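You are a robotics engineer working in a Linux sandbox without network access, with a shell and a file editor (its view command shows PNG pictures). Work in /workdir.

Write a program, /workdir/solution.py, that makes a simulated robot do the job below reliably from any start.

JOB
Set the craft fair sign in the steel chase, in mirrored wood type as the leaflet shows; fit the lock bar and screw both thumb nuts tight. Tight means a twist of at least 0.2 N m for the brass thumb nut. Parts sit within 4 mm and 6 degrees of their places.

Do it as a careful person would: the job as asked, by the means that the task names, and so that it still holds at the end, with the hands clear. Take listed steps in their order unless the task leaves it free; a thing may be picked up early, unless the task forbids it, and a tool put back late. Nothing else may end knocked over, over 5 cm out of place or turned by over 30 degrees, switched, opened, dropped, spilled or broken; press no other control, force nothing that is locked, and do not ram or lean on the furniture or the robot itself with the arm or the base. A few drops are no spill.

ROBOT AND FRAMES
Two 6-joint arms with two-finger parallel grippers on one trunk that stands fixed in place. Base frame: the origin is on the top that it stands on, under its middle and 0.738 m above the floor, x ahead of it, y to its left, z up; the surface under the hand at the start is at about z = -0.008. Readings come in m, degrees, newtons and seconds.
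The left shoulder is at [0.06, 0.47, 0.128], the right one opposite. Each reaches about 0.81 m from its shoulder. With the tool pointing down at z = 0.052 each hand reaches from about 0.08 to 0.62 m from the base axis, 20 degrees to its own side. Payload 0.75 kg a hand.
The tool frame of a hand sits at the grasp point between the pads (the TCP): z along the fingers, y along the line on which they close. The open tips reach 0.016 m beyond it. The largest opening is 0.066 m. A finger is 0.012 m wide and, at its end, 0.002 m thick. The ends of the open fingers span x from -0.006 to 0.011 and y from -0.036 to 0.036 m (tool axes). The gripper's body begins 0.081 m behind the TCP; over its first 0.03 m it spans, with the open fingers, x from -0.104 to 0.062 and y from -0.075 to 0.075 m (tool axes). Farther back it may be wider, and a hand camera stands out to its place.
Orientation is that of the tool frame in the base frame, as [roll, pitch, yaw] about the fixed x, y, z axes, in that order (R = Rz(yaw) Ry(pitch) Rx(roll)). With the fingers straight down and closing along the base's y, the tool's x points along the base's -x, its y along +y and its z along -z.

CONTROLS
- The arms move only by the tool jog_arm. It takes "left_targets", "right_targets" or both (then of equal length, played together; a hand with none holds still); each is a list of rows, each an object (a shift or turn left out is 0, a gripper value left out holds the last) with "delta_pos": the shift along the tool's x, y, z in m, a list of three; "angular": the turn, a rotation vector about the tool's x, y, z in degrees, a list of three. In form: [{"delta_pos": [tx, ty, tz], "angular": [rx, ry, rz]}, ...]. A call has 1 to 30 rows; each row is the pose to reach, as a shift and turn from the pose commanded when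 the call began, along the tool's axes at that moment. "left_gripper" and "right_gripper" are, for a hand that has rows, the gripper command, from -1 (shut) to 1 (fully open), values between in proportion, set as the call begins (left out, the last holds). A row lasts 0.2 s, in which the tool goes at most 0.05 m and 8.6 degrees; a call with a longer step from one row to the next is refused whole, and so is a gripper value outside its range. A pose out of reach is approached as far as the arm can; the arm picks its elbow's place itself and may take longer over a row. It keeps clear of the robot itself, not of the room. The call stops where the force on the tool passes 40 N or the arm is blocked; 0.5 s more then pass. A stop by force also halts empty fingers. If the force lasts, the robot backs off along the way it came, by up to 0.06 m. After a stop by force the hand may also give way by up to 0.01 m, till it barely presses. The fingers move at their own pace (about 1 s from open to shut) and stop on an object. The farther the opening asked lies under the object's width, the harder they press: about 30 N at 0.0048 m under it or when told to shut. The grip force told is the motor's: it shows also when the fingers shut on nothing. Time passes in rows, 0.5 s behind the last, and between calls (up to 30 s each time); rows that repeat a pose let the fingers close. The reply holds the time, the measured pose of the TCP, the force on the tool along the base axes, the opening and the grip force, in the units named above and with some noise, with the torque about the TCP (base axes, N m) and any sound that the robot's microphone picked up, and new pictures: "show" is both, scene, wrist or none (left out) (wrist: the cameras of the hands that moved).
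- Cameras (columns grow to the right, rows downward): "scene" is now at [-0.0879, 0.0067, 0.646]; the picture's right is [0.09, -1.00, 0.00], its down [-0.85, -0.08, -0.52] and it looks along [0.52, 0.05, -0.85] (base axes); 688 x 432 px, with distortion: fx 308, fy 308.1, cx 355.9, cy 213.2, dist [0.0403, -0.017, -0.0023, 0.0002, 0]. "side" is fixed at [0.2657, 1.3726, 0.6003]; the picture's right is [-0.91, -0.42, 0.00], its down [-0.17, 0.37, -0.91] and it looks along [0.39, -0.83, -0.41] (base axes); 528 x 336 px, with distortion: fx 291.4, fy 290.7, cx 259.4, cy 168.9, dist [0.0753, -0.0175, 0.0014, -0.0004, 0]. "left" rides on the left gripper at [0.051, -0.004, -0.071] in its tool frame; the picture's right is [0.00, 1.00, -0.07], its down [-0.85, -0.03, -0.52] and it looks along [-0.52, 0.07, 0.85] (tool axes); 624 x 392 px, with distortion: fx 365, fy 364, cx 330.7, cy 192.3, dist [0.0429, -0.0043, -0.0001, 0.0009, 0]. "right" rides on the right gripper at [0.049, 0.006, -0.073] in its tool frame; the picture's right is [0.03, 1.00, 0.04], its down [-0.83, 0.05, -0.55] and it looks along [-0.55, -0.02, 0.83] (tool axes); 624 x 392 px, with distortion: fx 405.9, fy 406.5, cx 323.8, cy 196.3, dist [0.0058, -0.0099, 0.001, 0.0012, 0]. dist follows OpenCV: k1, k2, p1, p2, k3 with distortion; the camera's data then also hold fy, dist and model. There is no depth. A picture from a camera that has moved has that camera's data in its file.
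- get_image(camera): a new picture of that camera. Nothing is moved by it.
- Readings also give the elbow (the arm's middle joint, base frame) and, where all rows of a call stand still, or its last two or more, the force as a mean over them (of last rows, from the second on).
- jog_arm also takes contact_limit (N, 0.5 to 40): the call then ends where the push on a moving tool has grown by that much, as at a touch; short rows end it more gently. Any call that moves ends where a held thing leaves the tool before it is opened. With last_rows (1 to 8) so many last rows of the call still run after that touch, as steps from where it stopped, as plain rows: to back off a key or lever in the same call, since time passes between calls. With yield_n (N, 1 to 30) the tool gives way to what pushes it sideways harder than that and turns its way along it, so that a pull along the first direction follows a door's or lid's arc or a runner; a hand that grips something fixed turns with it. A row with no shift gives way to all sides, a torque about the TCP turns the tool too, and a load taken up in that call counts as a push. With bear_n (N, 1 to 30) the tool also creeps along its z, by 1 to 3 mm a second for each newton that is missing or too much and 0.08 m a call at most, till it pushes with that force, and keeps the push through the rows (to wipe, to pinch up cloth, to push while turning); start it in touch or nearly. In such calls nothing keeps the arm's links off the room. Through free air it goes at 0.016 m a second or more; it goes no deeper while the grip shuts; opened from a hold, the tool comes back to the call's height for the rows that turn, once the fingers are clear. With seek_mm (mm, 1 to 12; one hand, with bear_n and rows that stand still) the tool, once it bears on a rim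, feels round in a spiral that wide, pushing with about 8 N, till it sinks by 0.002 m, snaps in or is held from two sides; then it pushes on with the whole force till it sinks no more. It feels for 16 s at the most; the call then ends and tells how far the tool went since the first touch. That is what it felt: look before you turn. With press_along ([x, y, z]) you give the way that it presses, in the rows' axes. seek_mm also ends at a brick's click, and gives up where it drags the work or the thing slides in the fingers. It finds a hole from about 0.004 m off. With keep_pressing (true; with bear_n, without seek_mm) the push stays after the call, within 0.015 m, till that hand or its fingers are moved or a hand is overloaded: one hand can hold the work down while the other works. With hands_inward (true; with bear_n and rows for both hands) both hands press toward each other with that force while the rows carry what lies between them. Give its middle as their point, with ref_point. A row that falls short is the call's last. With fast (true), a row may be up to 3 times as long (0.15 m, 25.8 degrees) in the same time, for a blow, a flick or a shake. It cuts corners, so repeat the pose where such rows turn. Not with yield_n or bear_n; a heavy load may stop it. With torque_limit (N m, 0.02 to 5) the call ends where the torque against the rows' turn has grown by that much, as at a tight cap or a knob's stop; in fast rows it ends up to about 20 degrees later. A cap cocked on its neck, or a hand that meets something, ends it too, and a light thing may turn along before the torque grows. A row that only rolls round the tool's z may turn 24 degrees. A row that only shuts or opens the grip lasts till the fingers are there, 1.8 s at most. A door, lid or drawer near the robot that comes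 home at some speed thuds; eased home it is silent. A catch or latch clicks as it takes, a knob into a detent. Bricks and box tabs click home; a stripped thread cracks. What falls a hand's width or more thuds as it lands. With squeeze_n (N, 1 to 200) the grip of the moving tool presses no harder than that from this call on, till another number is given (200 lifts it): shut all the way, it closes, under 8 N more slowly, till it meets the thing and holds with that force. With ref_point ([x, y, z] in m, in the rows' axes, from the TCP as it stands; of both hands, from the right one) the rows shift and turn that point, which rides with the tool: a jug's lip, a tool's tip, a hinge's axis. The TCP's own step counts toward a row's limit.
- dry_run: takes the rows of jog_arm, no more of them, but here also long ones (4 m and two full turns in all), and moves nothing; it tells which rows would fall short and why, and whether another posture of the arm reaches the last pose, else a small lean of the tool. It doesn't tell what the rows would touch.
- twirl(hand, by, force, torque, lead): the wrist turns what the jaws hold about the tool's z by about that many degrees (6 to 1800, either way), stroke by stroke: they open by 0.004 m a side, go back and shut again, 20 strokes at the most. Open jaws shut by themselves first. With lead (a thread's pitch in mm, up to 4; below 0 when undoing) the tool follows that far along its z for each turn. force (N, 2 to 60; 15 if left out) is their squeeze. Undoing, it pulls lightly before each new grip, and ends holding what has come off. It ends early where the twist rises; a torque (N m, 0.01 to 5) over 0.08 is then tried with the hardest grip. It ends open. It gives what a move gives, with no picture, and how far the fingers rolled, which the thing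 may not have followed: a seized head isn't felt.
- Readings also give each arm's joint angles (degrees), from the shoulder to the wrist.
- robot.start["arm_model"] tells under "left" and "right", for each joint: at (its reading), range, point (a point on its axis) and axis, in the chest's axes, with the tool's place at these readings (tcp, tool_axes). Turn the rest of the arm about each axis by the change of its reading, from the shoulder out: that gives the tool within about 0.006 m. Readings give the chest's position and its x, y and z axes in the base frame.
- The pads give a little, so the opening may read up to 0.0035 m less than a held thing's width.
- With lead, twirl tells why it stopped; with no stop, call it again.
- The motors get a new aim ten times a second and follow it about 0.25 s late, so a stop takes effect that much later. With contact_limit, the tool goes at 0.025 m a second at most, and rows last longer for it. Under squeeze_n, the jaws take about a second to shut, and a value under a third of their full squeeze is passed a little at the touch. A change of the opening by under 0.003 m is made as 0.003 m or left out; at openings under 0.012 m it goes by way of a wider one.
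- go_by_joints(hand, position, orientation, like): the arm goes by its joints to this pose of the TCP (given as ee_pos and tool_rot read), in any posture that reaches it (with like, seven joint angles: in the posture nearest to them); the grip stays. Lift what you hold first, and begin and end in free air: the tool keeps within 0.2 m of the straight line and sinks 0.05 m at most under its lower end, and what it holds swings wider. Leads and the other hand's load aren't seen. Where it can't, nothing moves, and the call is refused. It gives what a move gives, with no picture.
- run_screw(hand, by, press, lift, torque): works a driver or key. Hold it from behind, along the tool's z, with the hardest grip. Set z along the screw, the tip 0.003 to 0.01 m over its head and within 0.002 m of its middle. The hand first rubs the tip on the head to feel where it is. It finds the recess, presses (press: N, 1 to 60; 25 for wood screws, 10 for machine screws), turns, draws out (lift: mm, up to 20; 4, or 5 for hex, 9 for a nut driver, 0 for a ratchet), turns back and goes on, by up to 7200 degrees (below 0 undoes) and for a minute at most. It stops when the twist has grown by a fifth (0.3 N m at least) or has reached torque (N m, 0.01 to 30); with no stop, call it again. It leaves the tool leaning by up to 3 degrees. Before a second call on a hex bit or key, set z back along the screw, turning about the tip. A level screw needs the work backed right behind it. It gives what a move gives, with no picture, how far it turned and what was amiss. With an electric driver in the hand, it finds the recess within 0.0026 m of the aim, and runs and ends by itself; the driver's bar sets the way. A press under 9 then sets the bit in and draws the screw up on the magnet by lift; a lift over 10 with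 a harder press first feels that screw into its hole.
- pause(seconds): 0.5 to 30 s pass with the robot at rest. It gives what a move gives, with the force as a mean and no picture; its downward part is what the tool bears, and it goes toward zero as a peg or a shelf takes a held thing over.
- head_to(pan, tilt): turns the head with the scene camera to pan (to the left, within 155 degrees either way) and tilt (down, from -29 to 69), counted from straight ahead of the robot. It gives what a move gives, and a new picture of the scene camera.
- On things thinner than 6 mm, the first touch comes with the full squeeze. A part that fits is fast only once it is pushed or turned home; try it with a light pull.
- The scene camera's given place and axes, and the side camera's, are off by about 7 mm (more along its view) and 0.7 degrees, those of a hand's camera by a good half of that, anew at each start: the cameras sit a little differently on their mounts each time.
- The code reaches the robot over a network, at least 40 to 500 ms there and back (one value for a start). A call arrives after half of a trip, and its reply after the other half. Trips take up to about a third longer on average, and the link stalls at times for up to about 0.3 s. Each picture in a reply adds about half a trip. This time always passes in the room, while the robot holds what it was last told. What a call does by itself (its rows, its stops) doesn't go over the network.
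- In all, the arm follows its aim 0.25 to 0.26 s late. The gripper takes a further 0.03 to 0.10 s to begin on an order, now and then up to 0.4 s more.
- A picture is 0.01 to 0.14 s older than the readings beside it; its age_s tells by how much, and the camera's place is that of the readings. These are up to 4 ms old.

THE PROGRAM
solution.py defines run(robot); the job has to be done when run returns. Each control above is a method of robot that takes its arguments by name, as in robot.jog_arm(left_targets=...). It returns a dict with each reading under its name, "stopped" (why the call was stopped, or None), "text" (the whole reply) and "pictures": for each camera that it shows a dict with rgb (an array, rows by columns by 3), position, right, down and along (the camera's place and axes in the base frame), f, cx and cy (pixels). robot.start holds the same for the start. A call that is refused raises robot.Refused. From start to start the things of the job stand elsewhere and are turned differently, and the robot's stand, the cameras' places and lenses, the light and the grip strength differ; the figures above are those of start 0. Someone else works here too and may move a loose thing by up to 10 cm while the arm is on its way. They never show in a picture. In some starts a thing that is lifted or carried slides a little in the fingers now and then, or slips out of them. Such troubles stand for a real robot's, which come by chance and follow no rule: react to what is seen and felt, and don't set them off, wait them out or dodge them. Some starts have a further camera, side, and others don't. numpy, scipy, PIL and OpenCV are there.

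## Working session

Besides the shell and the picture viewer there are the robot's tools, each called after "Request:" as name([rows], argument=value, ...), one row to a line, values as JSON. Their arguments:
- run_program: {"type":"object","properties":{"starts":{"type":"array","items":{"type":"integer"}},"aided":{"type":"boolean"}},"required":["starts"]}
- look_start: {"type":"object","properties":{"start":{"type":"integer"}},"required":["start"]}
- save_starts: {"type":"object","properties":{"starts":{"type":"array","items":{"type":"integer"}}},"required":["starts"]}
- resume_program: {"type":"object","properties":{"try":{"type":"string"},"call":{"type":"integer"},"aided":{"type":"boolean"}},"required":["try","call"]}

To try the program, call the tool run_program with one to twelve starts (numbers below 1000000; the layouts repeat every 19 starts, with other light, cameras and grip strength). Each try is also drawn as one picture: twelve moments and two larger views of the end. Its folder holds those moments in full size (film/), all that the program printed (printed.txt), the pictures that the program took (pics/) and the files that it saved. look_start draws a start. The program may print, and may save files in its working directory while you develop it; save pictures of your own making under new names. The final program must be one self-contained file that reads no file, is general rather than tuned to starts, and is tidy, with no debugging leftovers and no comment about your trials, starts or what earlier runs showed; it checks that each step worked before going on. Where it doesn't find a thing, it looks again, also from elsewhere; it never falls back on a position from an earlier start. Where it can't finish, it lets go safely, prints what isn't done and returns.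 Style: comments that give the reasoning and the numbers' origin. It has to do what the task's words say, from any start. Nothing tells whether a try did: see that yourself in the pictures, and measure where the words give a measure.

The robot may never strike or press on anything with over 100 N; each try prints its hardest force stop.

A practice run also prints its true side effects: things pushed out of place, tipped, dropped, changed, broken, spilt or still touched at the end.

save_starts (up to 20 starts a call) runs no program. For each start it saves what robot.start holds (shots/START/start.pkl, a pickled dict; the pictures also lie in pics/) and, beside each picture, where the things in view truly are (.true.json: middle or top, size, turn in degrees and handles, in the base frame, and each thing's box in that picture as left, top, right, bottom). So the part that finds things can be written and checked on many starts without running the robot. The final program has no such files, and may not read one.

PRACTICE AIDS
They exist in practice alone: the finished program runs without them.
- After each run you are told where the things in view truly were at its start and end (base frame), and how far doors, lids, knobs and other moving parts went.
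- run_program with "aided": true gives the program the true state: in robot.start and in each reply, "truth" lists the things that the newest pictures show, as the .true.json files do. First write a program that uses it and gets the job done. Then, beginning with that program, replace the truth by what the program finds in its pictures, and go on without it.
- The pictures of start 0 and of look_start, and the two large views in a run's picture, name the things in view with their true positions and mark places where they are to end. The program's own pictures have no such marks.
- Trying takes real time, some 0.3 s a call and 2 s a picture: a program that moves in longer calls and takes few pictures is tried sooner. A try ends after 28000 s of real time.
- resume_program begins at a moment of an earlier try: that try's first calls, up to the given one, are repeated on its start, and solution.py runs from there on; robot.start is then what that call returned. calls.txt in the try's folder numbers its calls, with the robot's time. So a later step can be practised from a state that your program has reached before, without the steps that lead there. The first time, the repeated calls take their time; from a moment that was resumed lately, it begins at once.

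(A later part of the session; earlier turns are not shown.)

```bash
cd /workdir && sed -n 620,1130p solution.py
```

```text
# The raised, mirrored signs, y toward the letter's top: rims run anticlockwise, holes clockwise.
GLYPHS = {
    "R": [[(11.2, 14.5), (-2, 14.5), (-5.2, 14), (-7.9, 12.3), (-9.7, 9.4), (-10.1, 5.2), (-9.5, 2.2), (-7.9, -0.3),
           (-4.8, -2.7), (-11.1, -14.5), (-5.6, -14.5), (0.1, -3.4), (6.3, -3.4), (6.3, -14.5), (11.2, -14.5)],
          [(-4, 9), (-1.4, 10), (6.3, 10), (6.3, 1.2), (-2, 1.2), (-4.4, 2.8), (-5.1, 6.1)]],
    "I": [[(3.65, 14.5), (-3.65, 14.5), (-3.65, -14.5), (3.65, -14.5)]],
    "A": [[(3, 14.5), (-3, 14.5), (-12.1, -14.5), (-7.1, -14.5), (-4.9, -7), (4.9, -7), (7.1, -14.5), (12.1, -14.5)],
          [(0, 9.7), (3.7, -2.5), (-3.7, -2.5)]],
    "F": [[(8.3, 14.5), (-8.3, 14.5), (-8.3, 10), (3.8, 10), (3.8, 0.8), (-7.9, 0.8), (-7.9, -3.7), (3.8, -3.7),
           (3.8, -14.5), (8.3, -14.5)]],
    "*": [petals()],
    "T": [[(9.3, 14.5), (-9.3, 14.5), (-9.3, 10), (-2.3, 10), (-2.3, -14.5), (2.3, -14.5), (2.3, 10), (9.3, 10)]],
    "C": [arc(-0.65, (11.1, 14.8), -152.6, 152.6) + arc(-0.65, (6.7, 10.3), 150, -150)],
}


def box_lines(low, high, eye):
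    """The edges of a box that belong to a face turned to the eye."""
    bounds = np.array([low, high], float)
    facing = np.array([eye < bounds[0], eye > bounds[1]])
    lines = []
    for one, other in ((1, 2), (2, 0), (0, 1)):
        for i, j in itertools.product((0, 1), repeat=2):
            if facing[i, one] or facing[j, other]:
                line = bounds.copy()
                line[:, one], line[:, other] = bounds[i, one], bounds[j, other]
                lines.append(line)
    return lines


def join_outlines(plain, dark=()):
    """Points, tangents, and whether it is dark to their left, of both kinds of sampled outlines."""
    points, tangents = (np.vstack(column) for column in zip(*plain, *dark))
    return points, tangents, np.arange(len(points)) >= sum(len(piece[0]) for piece in plain)


class Block:
    """Like the other shapes, it has its origin in the middle of its underside.

    Grips are the lines along which the fingers may close, each with the width there. Let go at a
    lean of up to rights_itself degrees, a part falls flat: that is well short of its tipping point.
    """

    def __init__(self, sign):
        self.sign, self.width = sign, BLOCK_WIDTHS[sign]
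        self.name = "flower" if sign == "*" else f"letter {sign}"
        self.ways = (0, 180) if sign in "I*" else (0,)
        self.high = np.array([self.width / 2, BLOCK_LENGTH / 2, BLOCK_WOOD])
        self.low = self.high * (-1, -1, 0)
        self.boxes = [(self.low, self.high + (BLOCK_TOP - BLOCK_WOOD) * Z)]
        self.grips = (Y, BLOCK_LENGTH), (X, self.width)
        self.rights_itself = np.arctan2(self.width, BLOCK_TOP) / DEGREE - 10
        loops = [np.c_[loop, np.zeros(len(loop))] for loop in GLYPHS[sign]]
        sides = [(loop[k - 1], loop[k]) for loop in loops for k in range(len(loop))]
        self.rim, self.tangents = sample_lines(sides, 1.2)
        self.print = np.zeros((400, 400), np.uint8)
        cv2.fillPoly(self.print, [(10 * loop[:, :2] + 200).round().astype(np.int32) for loop in loops], 1)

    def inked(self, points):
        cells = np.clip(10 * points[..., :2] + 200.5, 0, 399).astype(int)
        return self.print[cells[..., 1], cells[..., 0]]

    def outline(self, eye):
        # The sign's walls are dark too: where one faces the eye, the wood begins at its foot.
        wall = (np.cross(self.tangents, Z) * (eye - self.rim)).sum(axis=1) > 0
        sign = self.rim + np.outer(np.where(wall, BLOCK_WOOD, BLOCK_TOP), Z), self.tangents
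        legible = unit(eye - BLOCK_TOP * Z)[2] > 0.35
        return join_outlines([sample_lines(box_lines(self.low, self.high, eye), 2.5)], [sign] * int(legible))


class Chase:
    name = "chase"
    boxes = [np.array(box) for box in (
        ((-CHASE_HALF[0], -CHASE_HALF[1], 0), (*CHASE_HALF, PLATE_TOP)),
        ((RAIL_FACE, -CHASE_HALF[1], 0), (*CHASE_HALF, RAIL_TOP)),
        ((END_BLOCK_FACE, SLOT_END, 0), (*CHASE_HALF, RAIL_TOP)),
        ((END_BLOCK_FACE, -CHASE_HALF[1], 0), (CHASE_HALF[0], -SLOT_END, RAIL_TOP)),
        *(((STUD_X - STUD_RADIUS, y - STUD_RADIUS, 0), (STUD_X + STUD_RADIUS, y + STUD_RADIUS, STUD_TOP))
          for y in (STUD_Y, -STUD_Y)))]

    @staticmethod
    def outline(eye):
        x, y = CHASE_HALF
        top = [(x, 0), (x, y), (END_BLOCK_FACE, y), (END_BLOCK_FACE, SLOT_END), (RAIL_FACE, SLOT_END), (RAIL_FACE, 0)]
        plate = [(-x, 0), (-x, y), (END_BLOCK_FACE, y)]
        half = np.array([((*a, z), (*b, z)) for path, z in ((top, RAIL_TOP), (plate, PLATE_TOP))
                         for a, b in zip(path, path[1:])])
        return join_outlines([sample_lines([*half, *(half * (1, -1, 1))], 3)])


class Bar:
    """The bar, with its origin so far along it from its middle."""

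    name = "lock bar"
    grips = (X, 2 * BAR_HALF[0]), (Z, BAR_TOP)
    rights_itself = 52

    def __init__(self, origin):
        self.low = np.array([-BAR_HALF[0], -BAR_HALF[1] - origin, 0])
        self.high = np.array([BAR_HALF[0], BAR_HALF[1] - origin, BAR_TOP])
        self.boxes = [(self.low, self.high)]
        self.holes = STUD_Y - origin, -STUD_Y - origin

    def outline(self, eye):
        mouths = [np.array([0, y, BAR_TOP * (eye[2] > 0)]) for y in self.holes]
        holes = [sample_circle(mouth, BAR_HOLE, 24, np.sign(eye[2]))
                 for mouth in mouths if abs(unit(eye - mouth)[2]) > 0.4]
        return join_outlines([sample_lines(box_lines(self.low, self.high, eye), 3)], holes)


class Nut:
    name = "thumb nut"
    boxes = [np.array([(-NUT_RADIUS, -NUT_RADIUS, 0), (NUT_RADIUS, NUT_RADIUS, NUT_TOP)])]
    grips = [(turn(Z, yaw)[:3, 0], NUT_WIDTH) for yaw in range(0, 180, 30)]
    rights_itself = 22

    @staticmethod
    def outline(eye):
        steep = unit(eye - NUT_TOP / 2 * Z)[2]
        sense = np.sign(steep)
        top, bottom = (sample_circle(z * Z, NUT_RADIUS, 40) for z in (NUT_TOP, BOSS_TOP))
        if abs(steep) > 0.5:
            # Upside down, the boss hardly shows against the brass round it, but it lifts the hole's mouth.
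            hole = sample_circle(NUT_TOP * (steep > 0) * Z, NUT_HOLE, 20, sense)
            return join_outlines([top if steep > 0 else bottom], [hole])

        def half(circle, side):
            return tuple(column[side * circle[0][:, :2] @ eye[:2] > 0] for column in circle)

        # Otherwise little but its silhouette stands out.
        aside = NUT_RADIUS * unit(np.cross(Z, eye))
        flanks = [(side + BOSS_TOP * Z, side + NUT_TOP * Z) for side in (aside, -aside)]
        rims = [half(top, -sense), half(sample_circle(0 * Z, BOSS_RADIUS, 28), sense), half(bottom, 1)]
        return join_outlines([sample_lines(flanks, 1.2 + 5 * steep**2), *rims])


BLOCKS = {sign: Block(sign) for sign in GLYPHS}
CHASE, BAR, BAR_END, NUT = Chase(), Bar(0), Bar(STUD_Y), Nut()


@dataclass(eq=False)
class Part:
    """A shape at a pose. Support is the share of its outline that the pictures bore out.

    Of an unread block only the wood has been seen, and on which side its sign is. Of a packed one
    only the sign counts, as its neighbours hide its edges.
    """

    shape: object
    pose: np.ndarray
    scale: float
    support: float = 0
    unread: bool = False
    packed: bool = False

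    def point(self, nominal):
        return carry(self.pose, self.scale * np.array(nominal))

    @property
    def middle(self):
        return self.point(np.mean(self.shape.boxes[0], axis=0))

    @property
    def face(self):
        """The middle of its top."""
        return self.point(self.shape.boxes[0][1] * Z)

    def body(self, spacing=1000):
        """Points that fill its main box; just the corners if no spacing is given."""
        return self.point(lattice(*self.shape.boxes[0], spacing))

    @property
    def lean(self):
        return angle(self.pose[:3, 2], Z)

    def legible(self, view):
        return isinstance(self.shape, Block) and not self.unread and unit(view.eye - self.face) @ self.pose[:3, 2] > 0.6

    def showing(self, views):
        return [view for view in views
                if view.shows(self.body(10)).mean() > 0.7 and unit(view.eye - self.middle)[2] > 0.3]

    def distance(self, points):
        local = carry(inverse(self.pose), points)
        distances = [box_distance(local, self.scale * low, self.scale * high) for low, high in self.shape.boxes]
        return np.min(distances, axis=0)

    def outline(self, view):
        """The part of its outline that lies in the free part of a picture."""
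        points, tangents, rising = self.shape.outline(carry(inverse(self.pose), view.eye) / self.scale)
        shown = view.shows(self.point(points)) & ~np.where(rising, self.unread, self.packed)
        return self.point(points[shown]), tangents[shown] @ self.pose[:3, :3].T, rising[shown]


# How far a part may be from its first guess: along and about (degrees) its own axes, and in scale.
LYING = (10, 10, 0, 0, 0, 10, 0)
ON_SIDE = (0, 10, 10, 10, 0, 0, 0)
ON_END = (10, 0, 10, 0, 10, 0, 0)
UPRIGHT = (10, 10, 5, 0, 0, 10, 0)
STEADY = (4, 4, 4, 4, 4, 4, 0)
LOOSE = (10, 10, 10, 15, 15, 15, 0)
ON_STUD = (0.4, 0.4, 4, 1, 1, 0.2, 0)
RESIZED = (10, 10, 0, 0, 0, 10, 0.05)


def fit(part, views, freedom=LYING, reaches=(3, 2, 1, 0.7)):
    """The part moved till its outline lies on the pictures' edges, sought within reaches (mm)."""
    guess, part = part, replace(part, support=0)
    axes = np.eye(7)
    axes[:6, :6] = np.kron(np.eye(2), part.pose[:3, :3])
    spread = np.maximum(freedom, 1e-5) * np.repeat([1, DEGREE, 1], (3, 3, 1))
    stiffness = axes / spread**2 @ axes.T
    for reach in reaches:
        rows = []
        for view in views:
            points, tangents, rising = part.outline(view)
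            if len(points) < 12:
                continue
            within = max(2, round(reach * view.focal[0] / np.median(norm(points - view.eye, axis=1))))
            pixels, normals, weights = view.edges(points, tangents, rising, within)
            errors, slopes = view.pulls(points, pixels, normals)
            levers = points - part.pose[:3, 3]
            slopes = np.c_[slopes, np.cross(levers, slopes), (levers * slopes).sum(axis=1)]
            rows.append(np.c_[weights, errors / within, slopes / within])
        if not rows:
            return replace(guess, support=0)
        rows = np.vstack(rows)
        weights, errors, slopes = rows[:, 0], rows[:, 1], rows[:, 2:]
        drift = np.r_[gap(guess.pose, part.pose), part.scale - guess.scale]
        step, _ = robust_step(errors, slopes, weights, 0.2, stiffness, drift)
        support = np.mean(weights * np.exp(-((errors - slopes @ step) / 0.5) ** 2))
        part = replace(part, pose=nudge(part.pose, step), scale=part.scale + step[6], support=support)
    return part


def best(parts):
    return max(parts, key=lambda part: part.support, default=None)


def distinct(parts, distance, merit=lambda part: part.support):
    """The best of each group of parts that lie on one spot."""
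    kept = []
    for part in sorted(parts, key=merit, reverse=True):
        if all(norm(part.middle - other.middle) > distance for other in kept):
            kept.append(part)
    return kept


# ------------------------------------------------------------------------------------------------
# Finding the parts
# ------------------------------------------------------------------------------------------------

# The bench as a map of 2 mm cells: the board and a margin as wide as a part may be moved.
CELL = 2
BENCH = np.stack(np.meshgrid(*(np.arange(-half - 130, half + 130, CELL) for half in BOARD), [0.0], indexing="ij"),
                 axis=-1)[:, :, 0]
ON_BOARD = (abs(BENCH[..., :2]) < BLUE_FACE).all(axis=2)


def from_above(view, image, height):
    """An image as a map of the bench at a height, and where it is seen at under 55 degrees."""
    cells = BENCH + height * Z
    pixels = view.project(cells)
    return pick(image, pixels), (pick(view.free, pixels) > 0) & (unit(view.eye - cells)[..., 2] > 0.57)


def colour_map(views, height, test):
    """The cells of which most views show a tint (green and blue over red) that passes the test."""
    votes = np.zeros(BENCH.shape[:2])
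    for view in views:
        tint, seen = from_above(view, view.tint, height)
        votes += seen * np.where(test(tint[..., 0], tint[..., 1]), 1, -0.9)
    return votes > 0


def patches(cells):
    """The connected patches of a map, each as its cells' places, the largest first."""
    count, labels = cv2.connectedComponents(cv2.morphologyEx(cells.astype(np.uint8), cv2.MORPH_OPEN, disc(3)))
    return sorted((BENCH[labels == label] for label in range(1, count)), key=len, reverse=True)


def long_pose(patch):
    """The middle of a long patch with y along it, to the left, and its length."""
    corners = cv2.boxPoints(cv2.minAreaRect(patch[:, :2].astype(np.float32)))
    along = max(corners[1] - corners[0], corners[2] - corners[1], key=norm)
    along = along * np.copysign(1, along[1])
    return shift(*corners.mean(axis=0), 0) @ turn(Z, np.arctan2(-along[0], along[1]) / DEGREE), norm(along)


def ground(point):
    return 0 if (abs(point[:2]) < BOARD).all() else TABLE


def slid(part, views, freedom, least):
    """A long part refitted from places along it, as its sides fit even where its ends don't.

    Gives None if it doesn't come to the least support.
    """
    guesses = [replace(part, pose=part.pose @ shift(0, along, 0)) for along in range(-60, 61, 10) if part]
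    found = [fit(guess, views, freedom, (5, 3, 2, 1, 1)) for guess in guesses]
    return best(other for other in filter(None, [part, *found]) if other.support > least)


def find_chase(views):
    """The chase. With type in it, only its rail and end blocks show as steel, 14 mm off its middle."""
    steel = colour_map(views, 13, lambda green, blue: (abs(blue) < BLUE) & (abs(green) < 0.15))
    found = []
    for narrowest in (11, 5):
        broad = cv2.morphologyEx((steel & ON_BOARD).astype(np.uint8), cv2.MORPH_OPEN, disc(narrowest))
        for patch in patches(broad)[:1]:
            pose, length = long_pose(patch)
            scale = np.clip(length / (2 * CHASE_HALF[1]), 0.95, 1.07)
            for way, aside in itertools.product((0, 180), (0, -14)):
                guess = Part(CHASE, pose @ turn(Z, way) @ shift(aside, 0, 0), scale)
                found.append(fit(guess, views, RESIZED, (10, 7, 4, 2, 1, 1)))
    return slid(best(found), views, RESIZED, 0.4)


def find_bar(views, scale):
    """The bar, flat or on its edge. It is the reddest wood, but glare can pale a stretch of it."""
    on_edge = shift(-scale * BAR_TOP / 2, 0, scale * BAR_HALF[0]) @ turn(Y, 90)
    found = []
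    for limit in (-0.42, -0.35, -0.28):
        red = colour_map(views, 7, lambda green, blue: (green < limit) & (blue < limit))
        for patch in patches(cv2.morphologyEx(red.astype(np.uint8), cv2.MORPH_CLOSE, np.ones((1, 21)))):
            pose, length = long_pose(patch)
            if not 250 < length < 450 or len(patch) * CELL**2 > 45 * length:
                continue
            # The first fit is to the redness alone, where shadows make no edges.
            tinted = [view.showing(400 * np.clip(view.tint[..., [0, 0, 0]] - limit, -0.1, 0.1)) for view in views]
            # One end of the patch or the other is an end of the bar.
            places = [pose @ shift(0, end * (length / 2 - scale * BAR_HALF[1]), ground(pose[:3, 3])) for end in (1, -1)]
            # A bar that has tipped off the board has its top turned away from it.
            away = turn(Z, 180 * (pose[:3, 0] @ pose[:3, 3] < 0))
            for lie, freedom in ((np.eye(4), LYING), (away @ on_edge, ON_SIDE)):
                rough = [fit(Part(BAR, place @ lie, scale), tinted, freedom, (9, 6, 4, 2)) for place in places]
                found += [fit(part, views, freedom, (2, 1, 1)) for part in rough]
        if found and best(found).support > 0.6:
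            break
    bar = best(found)
    return slid(bar, views, ON_SIDE if bar and bar.lean > 45 else LYING, 0.3)


def brass_spots(view):
    """Brass has less blue to its green than any wood; how much less depends on the camera."""
    tint, seen = from_above(view, view.tint, NUT_TOP)
    spots = []
    for limit in (-1.5, -1.2, -0.9, -0.7, -0.5):
        for patch in patches(seen & (tint[..., 1] - tint[..., 0] < limit) & (tint[..., 0] > -0.5)):
            spot = patch.mean(axis=0)
            if 200 < len(patch) * CELL**2 < 1000 and norm(patch - spot, axis=1).max() < 23:
                spots += [spot] * all(norm(spot - other) > 3 for other in spots)
    return [spot + NUT_TOP * Z for spot in spots]


def nuts_in(view, scale):
    """The nuts that a picture may show: on either end or on the rim, on the bench or on the chase."""
    lies = [(np.eye(4), LYING), (turn(X, 180), LYING)]
    lies += [(turn(Z, yaw) @ turn(Y, 90), ON_SIDE) for yaw in range(0, 360, 30)]
    found = []
    for spot, height, (lie, freedom) in itertools.product(brass_spots(view), (0, 18, 28), lies):
        nut = Part(NUT, lie, scale)
        knurl = nut.point((BOSS_TOP + NUT_TOP) / 2 * Z)
        place = view.hit(view.project(spot), ground(spot) + height + knurl[2] - nut.body()[:, 2].min())
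        found.append((fit(replace(nut, pose=moved(lie, place - knurl)), [view], freedom), LOOSE if height else freedom))
    return [(nut, freedom) for nut, freedom in found if nut.support > 0.5]


def find_nuts(views, scale):
    """The nuts that all pictures of their spots bear out."""
    merits = {}
    for nut, freedom in itertools.chain(*(nuts_in(view, scale) for view in views)):
        showing = nut.showing(views)
        nut = fit(nut, showing, freedom)
        # On an end a nut's outline is the plainest, so it has to fit better. Most likely it is on the bench.
        merit = nut.support - 0.1 * (abs(nut.lean - 90) > 70)
        if merit > (0.52 if len(showing) > 1 else 0.65):
            merits[nut] = merit + 0.08 * (freedom != LOOSE)
    return distinct(merits, 20, merits.get)


class GlyphBank:
    """Small pictures of each sign at each turn and slant, as seen along the line of sight."""

    SIZE, STEP, SLIDE = 30, 1.5, 6

    def __init__(self):
        slants = [(0, 0), *((30, a) for a in range(0, 180, 45)), *((48, a) for a in range(0, 180, 30))]
        fine = self._plane(3 * self.SIZE, self.STEP / 3)
        self.entries, faces, prints = [], [], []
        for shape, (slant, way) in itertools.product(BLOCKS.values(), slants):
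            for yaw in range(0, 360 // len(shape.ways), 15):
                axes = (turn(Z, way) @ turn(X, slant) @ turn(Z, yaw - way))[:3, :3]
                points = fine @ np.linalg.inv(axes[:2, :2]).T
                self.entries.append((shape, axes))
                faces.append(self._shrunk((abs(points) < shape.high[:2]).all(axis=2)) > 0.7)
                prints.append(-self._shrunk(shape.inked(points)))
        self.faces = np.array(faces, np.float32)
        self.areas = self.faces.sum(axis=1)
        prints = self.faces * (prints - ((self.faces * prints).sum(axis=1) / self.areas)[:, None])
        self.prints = unit(prints).astype(np.float32)

    @staticmethod
    def _plane(count, step):
        return np.stack(np.meshgrid(*2 * [step * (np.arange(count) - (count - 1) / 2)]), axis=-1)

    @staticmethod
    def _shrunk(image):
        return cv2.GaussianBlur(image.astype(np.float32), (0, 0), 1.6)[1::3, 1::3].ravel()

    def guesses(self, view, spot, scale):
        """The blocks whose sign best correlates with the picture round a spot."""
        toward = unit(view.eye - spot)
        right = unit(np.cross(toward, view.camera[:3, 1]))
        sight = np.c_[right, np.cross(toward, right), toward]
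        plane = spot + self._plane(3 * (self.SIZE + 2 * self.SLIDE), scale * self.STEP / 3) @ sight[:, :2].T
        # In green the red flower is as dark as the ink.
        patch = cv2.blur(pick(view.rgb, view.project(plane))[..., 1], (3, 3))[1::3, 1::3]
        windows = np.lib.stride_tricks.sliding_window_view(patch - patch.mean(), (self.SIZE, self.SIZE))
        windows = windows.reshape(-1, self.SIZE**2)
        spread = windows**2 @ self.faces.T - (windows @ self.faces.T) ** 2 / self.areas
        match = windows @ self.prints.T / np.sqrt(np.maximum(spread, 0) + 25 * self.areas)
        slides = self._plane(2 * self.SLIDE + 1, scale * self.STEP).reshape(-1, 2) @ sight[:, :2].T
        peaks = match.max(axis=0)
        tried = []
        for index in np.argsort(-peaks)[:40]:
            shape, axes = self.entries[index]
            if peaks[index] < max(0.6, peaks.max() - 0.12) or shape in tried:
                continue
            tried.append(shape)
            face = spot + slides[match[:, index].argmax()]
            # Most blocks lie level; if not, a slant toward the camera and one away from it look alike.
            up, mirror = unit(np.cross(Z, np.cross(sight @ axes[:, 1], toward))), np.diag([1, 1, -1])
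            level = frame(np.c_[np.cross(up, Z), up, Z], view.hit(view.project(face), ground(face) + scale * 21))
            for pose, freedom in ((level, UPRIGHT), (frame(sight @ axes, face), LOOSE),
                                  (frame(sight @ mirror @ axes @ mirror, face), LOOSE)):
                # The flower repeats every 60 degrees, but its block does not.
                for yaw in (0, 60, 120) if shape.sign == "*" else (0,):
                    guess = Part(shape, pose @ shift(0, 0, -scale * 21) @ turn(Z, yaw), scale)
                    yield fit(guess, [view], freedom, (5, 3, 2))


@functools.cache
def glyph_bank():
    return GlyphBank()


def likeness(block, view):
    """The correlation of the picture with the ink and the wood that the block would show."""
    shape = block.shape
    eye = carry(inverse(block.pose), view.eye) / block.scale - BLOCK_TOP * Z
    if unit(eye)[2] < 0.35:
        return 0
    face = lattice(shape.high * (-1, -1, 1) + (1, 1, 0), shape.high - (1, 1, 0), 1.2)
    wall = eye / eye[2] * (BLOCK_TOP - BLOCK_WOOD)
    ink = np.mean([np.max([shape.inked(face + near + k * wall) for k in (0, 0.5, 1)], axis=0)
                   for near in 0.6 * np.array([X, Y, -X, -Y])], axis=0)
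    shown = view.shows(block.point(face))
    if shown.mean() < 0.7:
        return 0
    red, green, blue = view.at(view.rgb, block.point(face[shown])).T
    wood = ink[shown] < 0.5
    # The wood is warm in colour and some three times as bright as the ink.
    if wood.all() or not wood.any() or blue[wood].mean() > 0.85 * red[wood].mean():
        return 0
    if green[wood].mean() < 1.35 * green[~wood].mean():
        return 0
    # Shade on the wood and gloss on the ink are cut off.
    green = np.log(np.clip(green, np.median(green[~wood]), np.median(green[wood])) + 5)
    return -np.cov(ink[shown], green)[0, 1] / np.sqrt(ink[shown].var() * (green.var() + 0.002))


def levelled(part, view):
    """The part refitted as lying level, if it nearly does so on the table, the board or the chase.

    The bar may do so on its edge; a picture then tells little of its height.
    """
    on_edge = part.shape is BAR and part.lean > 45
    up = part.pose[:3, 0] * np.sign(part.pose[2, 0]) if on_edge else part.pose[:3, 2]
    rise = np.ptp(part.body() @ up)
    top = part.middle + up * rise / 2 if on_edge else part.face
    height = ground(top) if on_edge else min(TABLE, 0, part.scale * PLATE_TOP, key=lambda z: abs(z + rise - top[2]))
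    off = 0 if on_edge else abs(height + rise - top[2])
    if angle(up, Z) > 12 or off > 6:
        return part
    pose = shift(*view.hit(view.project(top), height + rise)) @ aligned(np.eye(4), up, Z) @ shift(*-top) @ part.pose
    level = fit(replace(part, pose=pose), [view], ON_SIDE if on_edge else LYING, (2, 1, 0.7))
    # Nothing here is thin enough to prop a part up by a mm or two, so that much is the fit's error.
    nearly = angle(up, Z) < 5 and off < 3
    return level if level.support > part.support - (0.25 if nearly else 0.06) else part


def block_at(view, spot, scale):
    """The block whose sign the picture shows round a spot, if any."""
    found = [fit(guess, [view], LOOSE, (2, 1, 0.7)) for guess in glyph_bank().guesses(view, spot, scale)]
    scores = [likeness(block, view) for block in found]
    # Any dark strip looks somewhat like an I, so that letter has to match better.
    ranks = {block: score + block.support - block.lean / 1000 for block, score in zip(found, scores)
             if min(score - 0.84, block.support - 0.58) > 0.08 * (block.shape.sign == "I")}
    return max(ranks, key=ranks.get, default=None)


def seen_again(part, view):
    """The part measured anew in a close picture; None if it isn't within about a centimetre."""
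    legible, found = part.legible(view), []
    for offset in (0 * X, *np.vstack([4 * np.eye(3), -4 * np.eye(3), 8 * np.eye(3), -8 * np.eye(3)])):
        guess = replace(part, pose=part.pose @ shift(*offset))
        guess = fit(fit(guess, [view], STEADY, (4, 3)), [view], LOOSE if legible else STEADY, (2, 1.5, 1, 0.7))
```

```bash
cd /workdir && sed -n 1130,1660p solution.py
```

```text
        guess = fit(fit(guess, [view], STEADY, (4, 3)), [view], LOOSE if legible else STEADY, (2, 1.5, 1, 0.7))
        # In the hand's shadow a sign matches less well, which a good outline makes up for.
        if guess.support > 0.6 and (not legible or likeness(guess, view) + guess.support > 1.25):
            found.append(guess)
            if guess.support > 0.78:
                break
    return best(found)


def seen_in_line(block, view):
    """A block measured anew as standing on the chase's plate, if it does."""
    pose = aligned(block.pose, block.pose[:3, 2], Z)
    pose[2, 3] = block.scale * PLATE_TOP
    found = best(fit(replace(block, pose=pose @ shift(along, 0, 0), packed=True), [view]) for along in (0, 3, -3))
    return found if found.support > 0.65 and likeness(found, view) > 0.85 else None


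def seen_on_stud(nut, top, view):
    """A nut measured anew as sitting on a stud, if it does. That tells its height far better."""
    guesses = (replace(nut, pose=shift(*top) @ shift(0, 0, -depth)) for depth in (4, 8, 11))
    found = best(fit(guess, [view], ON_STUD) for guess in guesses)
    return found if found.support > 0.55 else None


def blocks_in(view, scale):
    """The blocks whose sign a picture shows.

    They are sought where there is much ink: strokes up to 12 mm wide that lack the warm colour of
    what is on both sides of them, or a spot that is redder than all round it.
    """
    warmth = np.maximum(cv2.blur(view.rgb[..., 0] - view.rgb[..., 2], (2, 2)), 0)
    around = cv2.morphologyEx(warmth, cv2.MORPH_CLOSE, disc(2 * round(6 * view.focal[0] / view.eye[2]) + 3))
    strokes = (around > 15) & (warmth < 0.35 * around) & (view.tint[..., 1] < BLUE + 0.1)
    layers, seen = from_above(view, np.dstack([strokes, view.tint]), 16)
    red = (cv2.morphologyEx(layers[..., 1], cv2.MORPH_BLACKHAT, disc(17)) > 0.3) & (layers[..., 1] < -0.5)
    ink = cv2.GaussianBlur((layers[..., 0] + 0.5 * red) * seen, (0, 0), 4.5)
    peaks = (ink == cv2.dilate(ink, disc(11))) & (ink > 0.055)
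    found = [block_at(view, spot + 16 * Z, scale) for spot in BENCH[peaks & seen]]
    return [levelled(block, view) for block in distinct(filter(None, found), 10)]


def readings(block, views):
    """The block's likeness in each view that has its whole sign in plain sight."""
    return [likeness(block, view) for view in views
            if block.legible(view) and view.shows(block.point(block.shape.rim + BLOCK_WOOD * Z)).mean() > 0.9]


def find_blocks(views, scale):
    """The blocks that one picture shows and the others bear out."""
    merits = {}
    for block in itertools.chain(*(blocks_in(view, scale) for view in views)):
        showing = block.showing(views)
        block = fit(block, showing, LOOSE if block.lean > 1 else LYING)
        merit = sum(score - 0.35 for score in readings(block, showing))
        if merit > 0.45 and block.support > 0.5 and -4 < block.body()[:, 2].min() - TABLE < 50:
            merits[block] = merit + 0.2 * (block.lean < 1)
    return distinct(merits, 14, merits.get)


def oblongs(views, size):
    """The level poses at which the bench best shows the rim of a box's top, with how well it does."""
    ground_map = np.where((abs(BENCH[..., :2]) < BOARD).all(axis=2, keepdims=True), 0, TABLE)
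    slopes, count = 0, 0.5
    for view in views:
        # In the mean of the views only those edges stay sharp that are truly at this height.
        light, seen = from_above(view, np.log(cv2.GaussianBlur(view.rgb, (0, 0), 1.2) + 10), ground_map + size[2])
        seen = cv2.erode(seen.astype(np.uint8), disc(3))[..., None]
        slopes, count = slopes + seen * np.array(np.gradient(light, axis=(0, 1))), count + seen
    slopes = (slopes / count).astype(np.float32)
    yaws, scores = range(0, 180, 12), []
    for yaw in yaws:
        axes, sides = turn(Z, yaw)[:2, :2], []
        cells = lattice((-24, -24), (24, 24), CELL).reshape(25, 25, 2) @ axes
        for across, along in ((0, 1), (1, 0)):
            step, drift = (norm(np.tensordot(axes[:, k], slopes, 1), axis=2) for k in (across, along))
            edge = np.clip((step - drift) / 0.1, 0, 1).astype(np.float32)
            for side in (0.5, -0.5):
                line = np.maximum(CELL - abs(cells[..., across] - side * size[across]), 0)
                line *= abs(cells[..., along]) < size[along] / 2 - CELL
                sides.append(cv2.filter2D(edge, -1, line / line.sum()))
        scores.append(np.prod(np.add(sides, 0.15), axis=0))
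    score = np.max(scores, axis=0)
    peaks = (score == cv2.dilate(score, disc(9))) & (score > 0.08)
    return [(value, shift(*spot[:2], ground(spot)) @ turn(Z, yaws[index]))
            for value, spot, index in zip(score[peaks], BENCH[peaks], np.argmax(scores, axis=0)[peaks])]


def inkiness(block, views):
    """Over 0 if the views show ink where the block has its sign, under 0 if they show bare wood."""
    face = block.point(lattice(block.shape.high * (-0.7, -0.7, 1.05), block.shape.high * (0.7, 0.7, 1.05), 2))
    votes = []
    for view in views:
        wood = view.at(view.rgb, block.middle * (1, 1, 0) + block.body()[:, 2].max() * Z)[0]
        red, green, blue = view.at(view.rgb, face).T + 4
        # Shade darkens the wood but keeps it warm; black ink is grey, and red ink has little green.
        ink = (green < 0.4 * wood[1]) & ((blue > 0.7 * red) | (green < 0.4 * red))
        votes.append(max(0, unit(view.eye - block.face) @ block.pose[:3, 2]) * (ink.mean() - 0.2))
    return sum(votes)


def find_unread(views, shape, scale, vacant):
    """A block that lies on a side, an end or its face, on one of the spots that vacant allows."""
    found = []
    for lie, freedom in ((turn(Y, 90), ON_SIDE), (turn(X, 90), ON_END), (turn(X, 180), LYING)):
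        size = scale * abs(lie[:3, :3]) @ (shape.high - shape.low)
        size[2] = scale * abs(lie[2, :3]) @ (shape.width, BLOCK_LENGTH, BLOCK_TOP)
        poses = [pose for _, pose in sorted(oblongs(views, size), key=lambda peak: -peak[0]) if vacant(pose[:3, 3])]
        for pose in poses[:4]:
            wood_middle = pose @ shift(0, 0, size[2] - scale * abs(lie[2, :3]) @ (shape.high - shape.low) / 2)
            for way in (0, 180):
                guess = wood_middle @ turn(Z, way) @ lie @ shift(0, 0, -scale * BLOCK_WOOD / 2)
                block = Part(shape, guess, scale, unread=True)
                showing = block.showing(views)
                if len(showing) > 1:
                    block = fit(block, showing, freedom)
                    if block.support > 0.55:
                        found.append((block.support + 0.05 * np.tanh(3 * inkiness(block, showing)), block))
    return max(found, key=lambda entry: entry[0], default=(0, None))[1]


# ------------------------------------------------------------------------------------------------
# Moving the arms
# ------------------------------------------------------------------------------------------------

FULL_OPENING = 66
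FINGERTIP = np.array([PAD_MIDDLE, 0, TIP])
TOOL_DOWN = turn(Y, 180)


class Stuck(Exception):
    """The job can't go on; the message tells what isn't done."""


class Rig:
    """The robot and its newest readings. Its moves are for one arm or for both together."""

    def __init__(self, robot):
        self.robot, self.reply = robot, robot.start
        self.arms = [Arm(self, "left", 1), Arm(self, "right", -1)]

    def call(self, control, **arguments):
        self.reply = getattr(self.robot, control)(**arguments)
        return self.reply

    def jog(self, commands, opening=None, **options):
        """Plays each arm's commanded poses; False if the robot stopped short."""
        count = max(map(len, commands.values()))
        for first in range(0, count, 30):
            arguments = {}
            for arm, poses in commands.items():
                poses = (poses + count * poses[-1:])[first:min(first + 30, count)]
                steps = [gap(np.eye(4), inverse(arm.command) @ pose) for pose in poses]
                arguments[f"{arm.name}_targets"] = [
                    {"delta_pos": (step[:3] / 1000).tolist(), "angular": (step[3:] / DEGREE).tolist()}
                    for step in steps]
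                if opening is not None:
                    arguments[f"{arm.name}_gripper"] = float(2 * opening / FULL_OPENING - 1)
                arm.command = poses[-1]
            reply = self.call("jog_arm", **arguments, **options)
            if reply["stopped"] or "out of reach" in reply["text"]:
                for arm in self.arms if reply["stopped"] else commands:
                    arm.lose_command()
                return False
        return True

    def grip(self, arms, opening):
        """Sets the fingers and waits for them: at times they begin only when the call is over."""
        for _ in range(4):
            self.jog({arm: 2 * arm.at_rest() for arm in arms}, opening)
            if all(abs(arm.opening - opening) < 3 if opening else arm.squeezes for arm in arms):
                break

    def glide(self, routes, pace=6, **options):
        """Moves each hand along straight lines through its true poses, at about so many mm a row."""
        routes = {arm: [arm.reading, *map(arm.locator.reading_for, poses)] for arm, poses in routes.items()}
        paths = {arm: [] for arm in routes}
        for legs in zip(*map(itertools.pairwise, routes.values())):
            shares = eased(3 + max(max(np.multiply(apart(*leg), (1, 3))) for leg in legs) / pace)
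            for arm, (start, end) in zip(routes, legs):
                paths[arm] += [arm.linkage.joints(nudge(start, share * gap(start, end))) for share in shares]
        return self.jog({arm: arm.commands(path) for arm, path in paths.items()}, **options)

    def settle(self, targets, level, over=1.2, under=1.2):
        """Brings the fingertips to within so many mm beside, over and under their places at the targets."""
        for _ in range(5):
            goals = {arm: arm.correction(target, level, over, under) for arm, target in targets.items()}
            commands = {arm: arm.commands([arm.joints_for(goal)]) for arm, goal in goals.items() if goal is not None}
            if not commands or not self.jog(commands):
                break


def eased(count):
    """Shares of a way for so many rows, with a soft start and end."""
    time = np.arange(1, int(count) + 1) / int(count)
    return time**2 * (3 - 2 * time)


class Arm:
    """Moves a hand to true poses. Rows count from the commanded pose, so that is kept track of."""

    def __init__(self, rig, name, side):
        self.rig, self.name, self.side = rig, name, side
        self.linkage = Linkage(side)
        self.locator = Locator(self.linkage)
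        self.command, self.in_step = self.reading, False

    @property
    def reading(self):
        axes = Rotation.from_euler("xyz", self.rig.reply[f"{self.name}_tool_rot"], degrees=True).as_matrix()
        return frame(axes, 1000 * np.array(self.rig.reply[f"{self.name}_ee_pos"]))

    @property
    def joints(self):
        return self.linkage.joints(self.reading)

    @property
    def pose(self):
        return self.locator.true_pose(self.reading)

    @property
    def opening(self):
        return 1000 * self.rig.reply[f"{self.name}_width"]

    @property
    def squeezes(self):
        # The full grip is about 30 N.
        return self.rig.reply[f"{self.name}_grasp_force"] > 18

    def joints_for(self, pose):
        return self.linkage.joints(self.locator.reading_for(pose))

    def rough_joints(self, pose):
        """Good to some degrees, which the joint limits allow for, and quick enough for planning."""
        return self.linkage.joints(inverse(self.locator.base) @ pose)

    def stretch(self, points):
        return norm((points - carry(self.locator.base, self.linkage.shoulder))[..., :2], axis=-1)

    def lose_command(self):
        """After a stop both arms are commanded to where they are; after a row out of reach, roughly so."""
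        self.command, self.in_step = self.reading, False

    def regain_command(self):
        """A move by joints sets the command outright. It needs free air."""
        if not self.in_step:
            turned = Rotation.from_matrix(self.command[:3, :3]).as_euler("xyz", degrees=True)
            with contextlib.suppress(self.rig.robot.Refused):
                self.rig.call("go_by_joints", hand=self.name, position=(self.command[:3, 3] / 1000).tolist(),
                              orientation=turned.tolist(), like=np.insert(self.joints, 2, 0).tolist())
                self.in_step = True

    def commands(self, path):
        """The commanded poses that take the joints along a path, ahead of it by sag and friction."""
        at, poses = self.joints, [self.command]
        aim = at - self.linkage.friction(at)[0]
        for goal in path:
            sag, trail = self.linkage.friction(goal)
            way = np.sign(goal - at) * (abs(goal - at) > 0.05)
            lead = goal - sag + way * trail
            if len(path) == 1:
                # A correction: a joint that stuck short needs its command moved on in any case.
                lead = way * np.maximum(way * lead, way * (self.linkage.joints(self.command) + goal - at))
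            aim, at = np.where(way, lead, aim), np.where(way, goal, at)
            last, step = poses[-1], gap(poses[-1], self.linkage.tool(aim))
            rows = int(max(norm(step[:3]) / 48, norm(step[3:]) / DEGREE / 8.3)) + 1
            poses += [nudge(last, step * (row + 1) / rows) for row in range(rows)]
        return poses[1:]

    def at_rest(self):
        """The command that just bears the arm's weight. A joint left straining at its friction creeps."""
        return self.commands([self.joints])

    def swing(self, goal, outward=0, upward=0):
        """The joints' path to a goal, even in reach and height but for a bulge of so many mm."""
        start, shoulder = self.joints, self.linkage.shoulder
        ends = np.array([self.linkage.tool(joints)[:3, 3] - shoulder for joints in (start, goal)])
        length = norm(ends[1] - ends[0]) + 2 * (outward + upward)
        path = []
        for share in eased(4 + max(length / 22, abs(goal - start).max() / 5, (ends[0] - ends[1])[2] / 12)):
            pose, bulge = self.linkage.tool(start + share * (goal - start)), np.sin(np.pi * share)
            reach = np.interp(share, (0, 1), norm(ends[:, :2], axis=1)) + bulge * outward
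            height = np.interp(share, (0, 1), ends[:, 2]) + bulge * upward
            pose[:3, 3] = shoulder + reach * unit((pose[:3, 3] - shoulder) * (1, 1, 0)) + height * Z
            path.append(self.linkage.joints(pose))
        return path

    def correction(self, target, level, over, under):
        """The pose to aim at so that the fingertips get to their place; None if they are there.

        The joints stick and slip by a fifth of a degree, which is 2 mm from the shoulder but a
        third of that from the wrist. So the wrist takes up what is left.
        """
        pose = self.pose
        tip, wrist = carry(pose, FINGERTIP), carry(pose, -HAND * Z)
        error = carry(target, FINGERTIP) - tip
        if not -over < error[2] < under:
            return target
        target, error = moved(target, -error[2] * Z), error * (1, 1, 0)
        twist = gap(pose, target)[3:] @ pose[:3, 2] / DEGREE
        if norm(error) < level and abs(twist) < 1:
            return None
        if norm(error) > 3.5:
            return target
        return aligned(pose @ shift(0, 0, -HAND), tip - wrist, tip + error - wrist) @ shift(0, 0, HAND) @ turn(Z, twist)

    def follow(self, path, **options):
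        return self.rig.jog({self: self.commands(path)}, **options)

    def glide(self, *targets, **options):
        return self.rig.glide({self: targets}, **options)

    def picture(self):
        self.rig.jog({self: self.at_rest()}, show="wrist")
        return View(self.rig.reply["pictures"][self.name], self.reading, self.opening, self.locator.balance)

    def look(self):
        view = self.picture()
        self.locator.locate(view)
        return view


# ------------------------------------------------------------------------------------------------
# What lies where, and where there is room for a hand
# ------------------------------------------------------------------------------------------------


@functools.cache
def hand_points(opening):
    """Points on a hand in its tool frame, and the distance that each should keep from things."""
    fingers = []
    for depth in (0, 4, 8, 14, 22, 32, 45, 60):
        back, out = depth * INNER_EDGE, depth * OUTER_EDGE
        finger = lattice((PAD_X[0] + back[0], opening / 2, TIP - depth),
                         (PAD_X[1] + out[0], opening / 2 + TIP_THICKNESS + out[1], TIP - depth), 4 + depth / 5)
        fingers += [finger, finger * (1, -1, 1)]
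    # The gripper's body as the robot's description gives it, the camera and the wrist.
    bulk = [lattice((-104, -75, -111), (62, 75, -81), 30), lattice((35, -22, -80), (68, 22, -64), 22),
            lattice((-35, -35, -230), (35, 35, -140), 45)]
    points = np.vstack(fingers + bulk)
    return points, np.clip(0.08 * (TIP - points[:, 2]), 0, 8)


def surroundings(points, base):
    """How far points are from all that isn't a part, given the pose of the robot's base frame."""
    far = 2000
    robot = carry(inverse(base), points)
    pole = norm(robot[:, :2], axis=1)
    mirrored = np.c_[robot[:, 0] - 60, abs(robot[:, 1]) - 470, robot[:, 2]]
    waist = norm(mirrored[:, :2], axis=1)
    return np.min([
        points[:, 2] - TABLE,
        box_distance(points, np.r_[-BOARD, -far], np.r_[BOARD, 0]),
        # The leaflet stands 15 mm or more behind the board and leans back by 33 degrees.
        np.maximum(0.85 * (BOARD[0] + 15 - points[:, 0]) + 0.52 * (points[:, 2] - TABLE), abs(points[:, 1]) - 300),
        # Other people's things, up to 100 mm high, may lie beyond the board's right end.
        np.maximum(0.8 * (points[:, 1] + BOARD[1] + 50) + 0.6 * (points[:, 2] - TABLE), points[:, 2] - 90),
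        # The head's pole and its foot; each arm's plate, foot and shoulder. These are as large as
        # dry_run shows that the robot keeps clear of them.
        pole - 40, np.maximum(pole - 62, robot[:, 2] - 70),
        box_distance(mirrored, np.array([-far, -106, -far]), np.array([112, 106, 6])),
        np.maximum(waist - 113, robot[:, 2] - 88), np.maximum(waist - 55, robot[:, 2] - 200)], axis=0)


def slot(index):
    """A block's place in the chase's frame, with the line packed against its first end."""
    along = SLOT_END - sum(BLOCK_WIDTHS[sign] for sign in LINE[:index]) - BLOCK_WIDTHS[LINE[index]] / 2
    return np.array([RAIL_FACE - BLOCK_LENGTH / 2, along, PLATE_TOP])


class Bench:
    """The parts where they were last seen."""

    def __init__(self):
        self.parts = []
        # The tool's poses for which a close look, a grip or a way down has failed.
        self.misses = []

    def of(self, *shapes):
        return [part for part in self.parts if part.shape in shapes]

    @property
    def blocks(self):
        return self.of(*BLOCKS.values())

    @property
    def chase(self):
        return self.of(CHASE)[0]

    @property
    def scale(self):
        return self.chase.scale

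    def in_chase(self, nominal):
        """The pose at a place of the chase, with the chase's axes."""
        return frame(self.chase.pose[:3, :3], self.chase.point(nominal))

    def place(self, index):
        """The pose of a block in the line: its top points to the rail."""
        return self.in_chase(slot(index)) @ turn(Z, -90)

    def off_place(self, block, index):
        """How far a block is from a place in the line: mm along the chase's axes, and degrees."""
        place = self.place(index)
        degrees = min(apart(place @ turn(Z, way), block.pose)[1] for way in block.shape.ways)
        return np.r_[gap(place, block.pose)[:3] @ self.chase.pose[:3, :3], degrees]

    def block_in(self, index):
        """The block that stands in a place of the line, if the right one does, near enough to be pushed home."""
        blocks = self.of(BLOCKS[LINE[index]])
        return next((block for block in blocks if (abs(self.off_place(block, index)) < (6, 6, 2, 10)).all()), None)

    @property
    def line(self):
        return [self.block_in(index) for index in range(len(LINE))]

    def stud_top(self, side):
        return self.chase.point((STUD_X, side * STUD_Y, STUD_TOP))

    def sits_on(self, nut, side):
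        offset = nut.pose[:3, 3] - self.stud_top(side)
        return nut.shape is NUT and norm(offset[:2]) < 4 and offset[2] < -1.5

    def nut_on(self, side):
        return next((part for part in self.parts if self.sits_on(part, side)), None)

    def distance(self, points, base, ignore=()):
        near = [part for part in self.parts if part not in ignore and part.distance(points[0]) < 220]
        return np.min([surroundings(points, base), *(part.distance(points) for part in near)], axis=0)

    def room(self, arm, tool, opening, ignore=()):
        """How many mm a hand has to spare at a pose."""
        points, margins = hand_points(round(opening))
        return (self.distance(carry(tool, points), arm.locator.base, ignore) - margins).min()

    def reachable(self, arm, tool, opening, ignore=(), room=0):
        """Whether a hand can get to a pose. Where it has failed twice, something unseen is in the way."""
        return (joint_room(arm.rough_joints(tool)) > 0 and self.room(arm, tool, opening, ignore) > room
                and sum(max(apart(tool, missed)) < 6 for missed in self.misses) < 2)

    def note(self, part):
        """Takes a part in, in place of what was thought to lie on its spot."""
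        self.parts = [other for other in self.parts if other.shape is CHASE or part.distance(other.middle) > 0] + [part]

    def strike(self, part):
        self.parts = [other for other in self.parts if other is not part]

    def note_in_line(self, index, views):
        """Takes in the right block as standing in its place of the line, if a picture shows that."""
        guess = self.block_in(index) or Part(BLOCKS[LINE[index]], self.place(index), self.scale)
        for view in sorted(views, key=lambda view: norm(view.eye - guess.middle)):
            if found := readings(guess, [view]) and seen_in_line(guess, view):
                self.note(replace(found, packed=False))
                return True
        return False

    def note_small_parts(self, views, base):
        """Takes in the blocks and nuts that pictures show, and strikes blocks that they show to be gone.

        What has been fitted is known from closer looks, so it is left as it is.
        """
        for index, block in enumerate(self.line):
            if not block:
                self.note_in_line(index, views)
        fitted = list(filter(None, [*self.line, self.nut_on(1), self.nut_on(-1)]))
        for block in self.blocks:
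            scores = readings(block, views)
            if block not in fitted and scores and scores[-1] < 0.4:
                self.strike(block)
        for part in find_nuts(views, self.scale) + find_blocks(views, self.scale):
            if surroundings(part.middle[None], base) > 0 and all(other.distance(part.middle) > 0 for other in fitted):
                self.note(part)
        # Shade on yellow wood can pass for a nut on its rim. There are but two, so the likeliest are kept.
        for nut in sorted(self.of(NUT), key=lambda nut: (abs(nut.lean - 90) > 82, nut.support))[:-2]:
            self.strike(nut)

        def vacant(spot):
            return self.distance(np.array([spot + 15 * Z]), base) > 4

        for sign, shape in BLOCKS.items():
            if len(views) > 1 and len(self.of(shape)) < LINE.count(sign):
                self.parts += filter(None, [find_unread(views, shape, self.scale, vacant)])

    def recheck(self, part, view):
        """Measures a part anew in a close picture. If it isn't where it was, it is struck."""
        found = None
        if isinstance(part.shape, Block) and part.lean < 8 and self.chase.distance(part.pose[:3, 3]) < 3:
            found = seen_in_line(part, view)
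        for side in (1, -1):
            if self.sits_on(part, side):
                found = seen_on_stud(part, self.stud_top(side), view)
        if not found:
            reach = norm(part.middle - view.eye)
            view = without(view, [block for block in self.blocks if norm(block.middle - view.eye) < reach], 0)
            # A nut looks much the same either way up.
            lies = [part.pose, part.pose @ shift(0, 0, part.scale * NUT_TOP) @ turn(X, 180)][:1 + (part.shape is NUT)]
            found = best(filter(None, (seen_again(replace(part, pose=lie), view) for lie in lies)))
            found = found and levelled(found, view)
        self.strike(part)
        if found:
            part.pose = found.pose
            self.note(part)
        return bool(found)

    def move_chase(self, pose):
        """Gives the chase a new pose. What stands in it goes along; all these parts are returned."""
        change = pose @ inverse(self.chase.pose)
        inside = [part for part in self.parts if self.chase.distance(part.pose[:3, 3]) < 3]
        for part in inside:
            part.pose = change @ part.pose
        return inside

    def fit_chase(self, views, *limits, held=()):
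        others = [part for part in (*self.parts, *held) if part is not self.chase]
        views = [without(view, others, 2) for view in views]
        return fit(self.chase, views, *limits), sum(len(self.chase.outline(view)[0]) for view in views)

    def recheck_chase(self, view, *held):
        """Measures the chase anew in a close picture. Its edges may be faint, so only a small shift is believed."""
        found, points = self.fit_chase([view], (1.5, 1.5, 0, 0, 0, 0.2, 0), held=held)
        if found.support > 0.6:
            self.move_chase(found.pose)
        elif found.support < 0.25 and points > 50:
            raise Stuck("the chase is not where it was seen")

    def refind_chase(self, views):
        """Measures the chase anew in pictures of its whole length, as it may have been pushed."""
        found = best(self.fit_chase(views, LYING, reaches)[0] for reaches in ((3, 2, 1, 0.7), (10, 7, 4, 2, 1, 0.7)))
        if found.support < 0.4:
            raise Stuck("the chase is not where it was seen")
        self.move_chase(found.pose)
```

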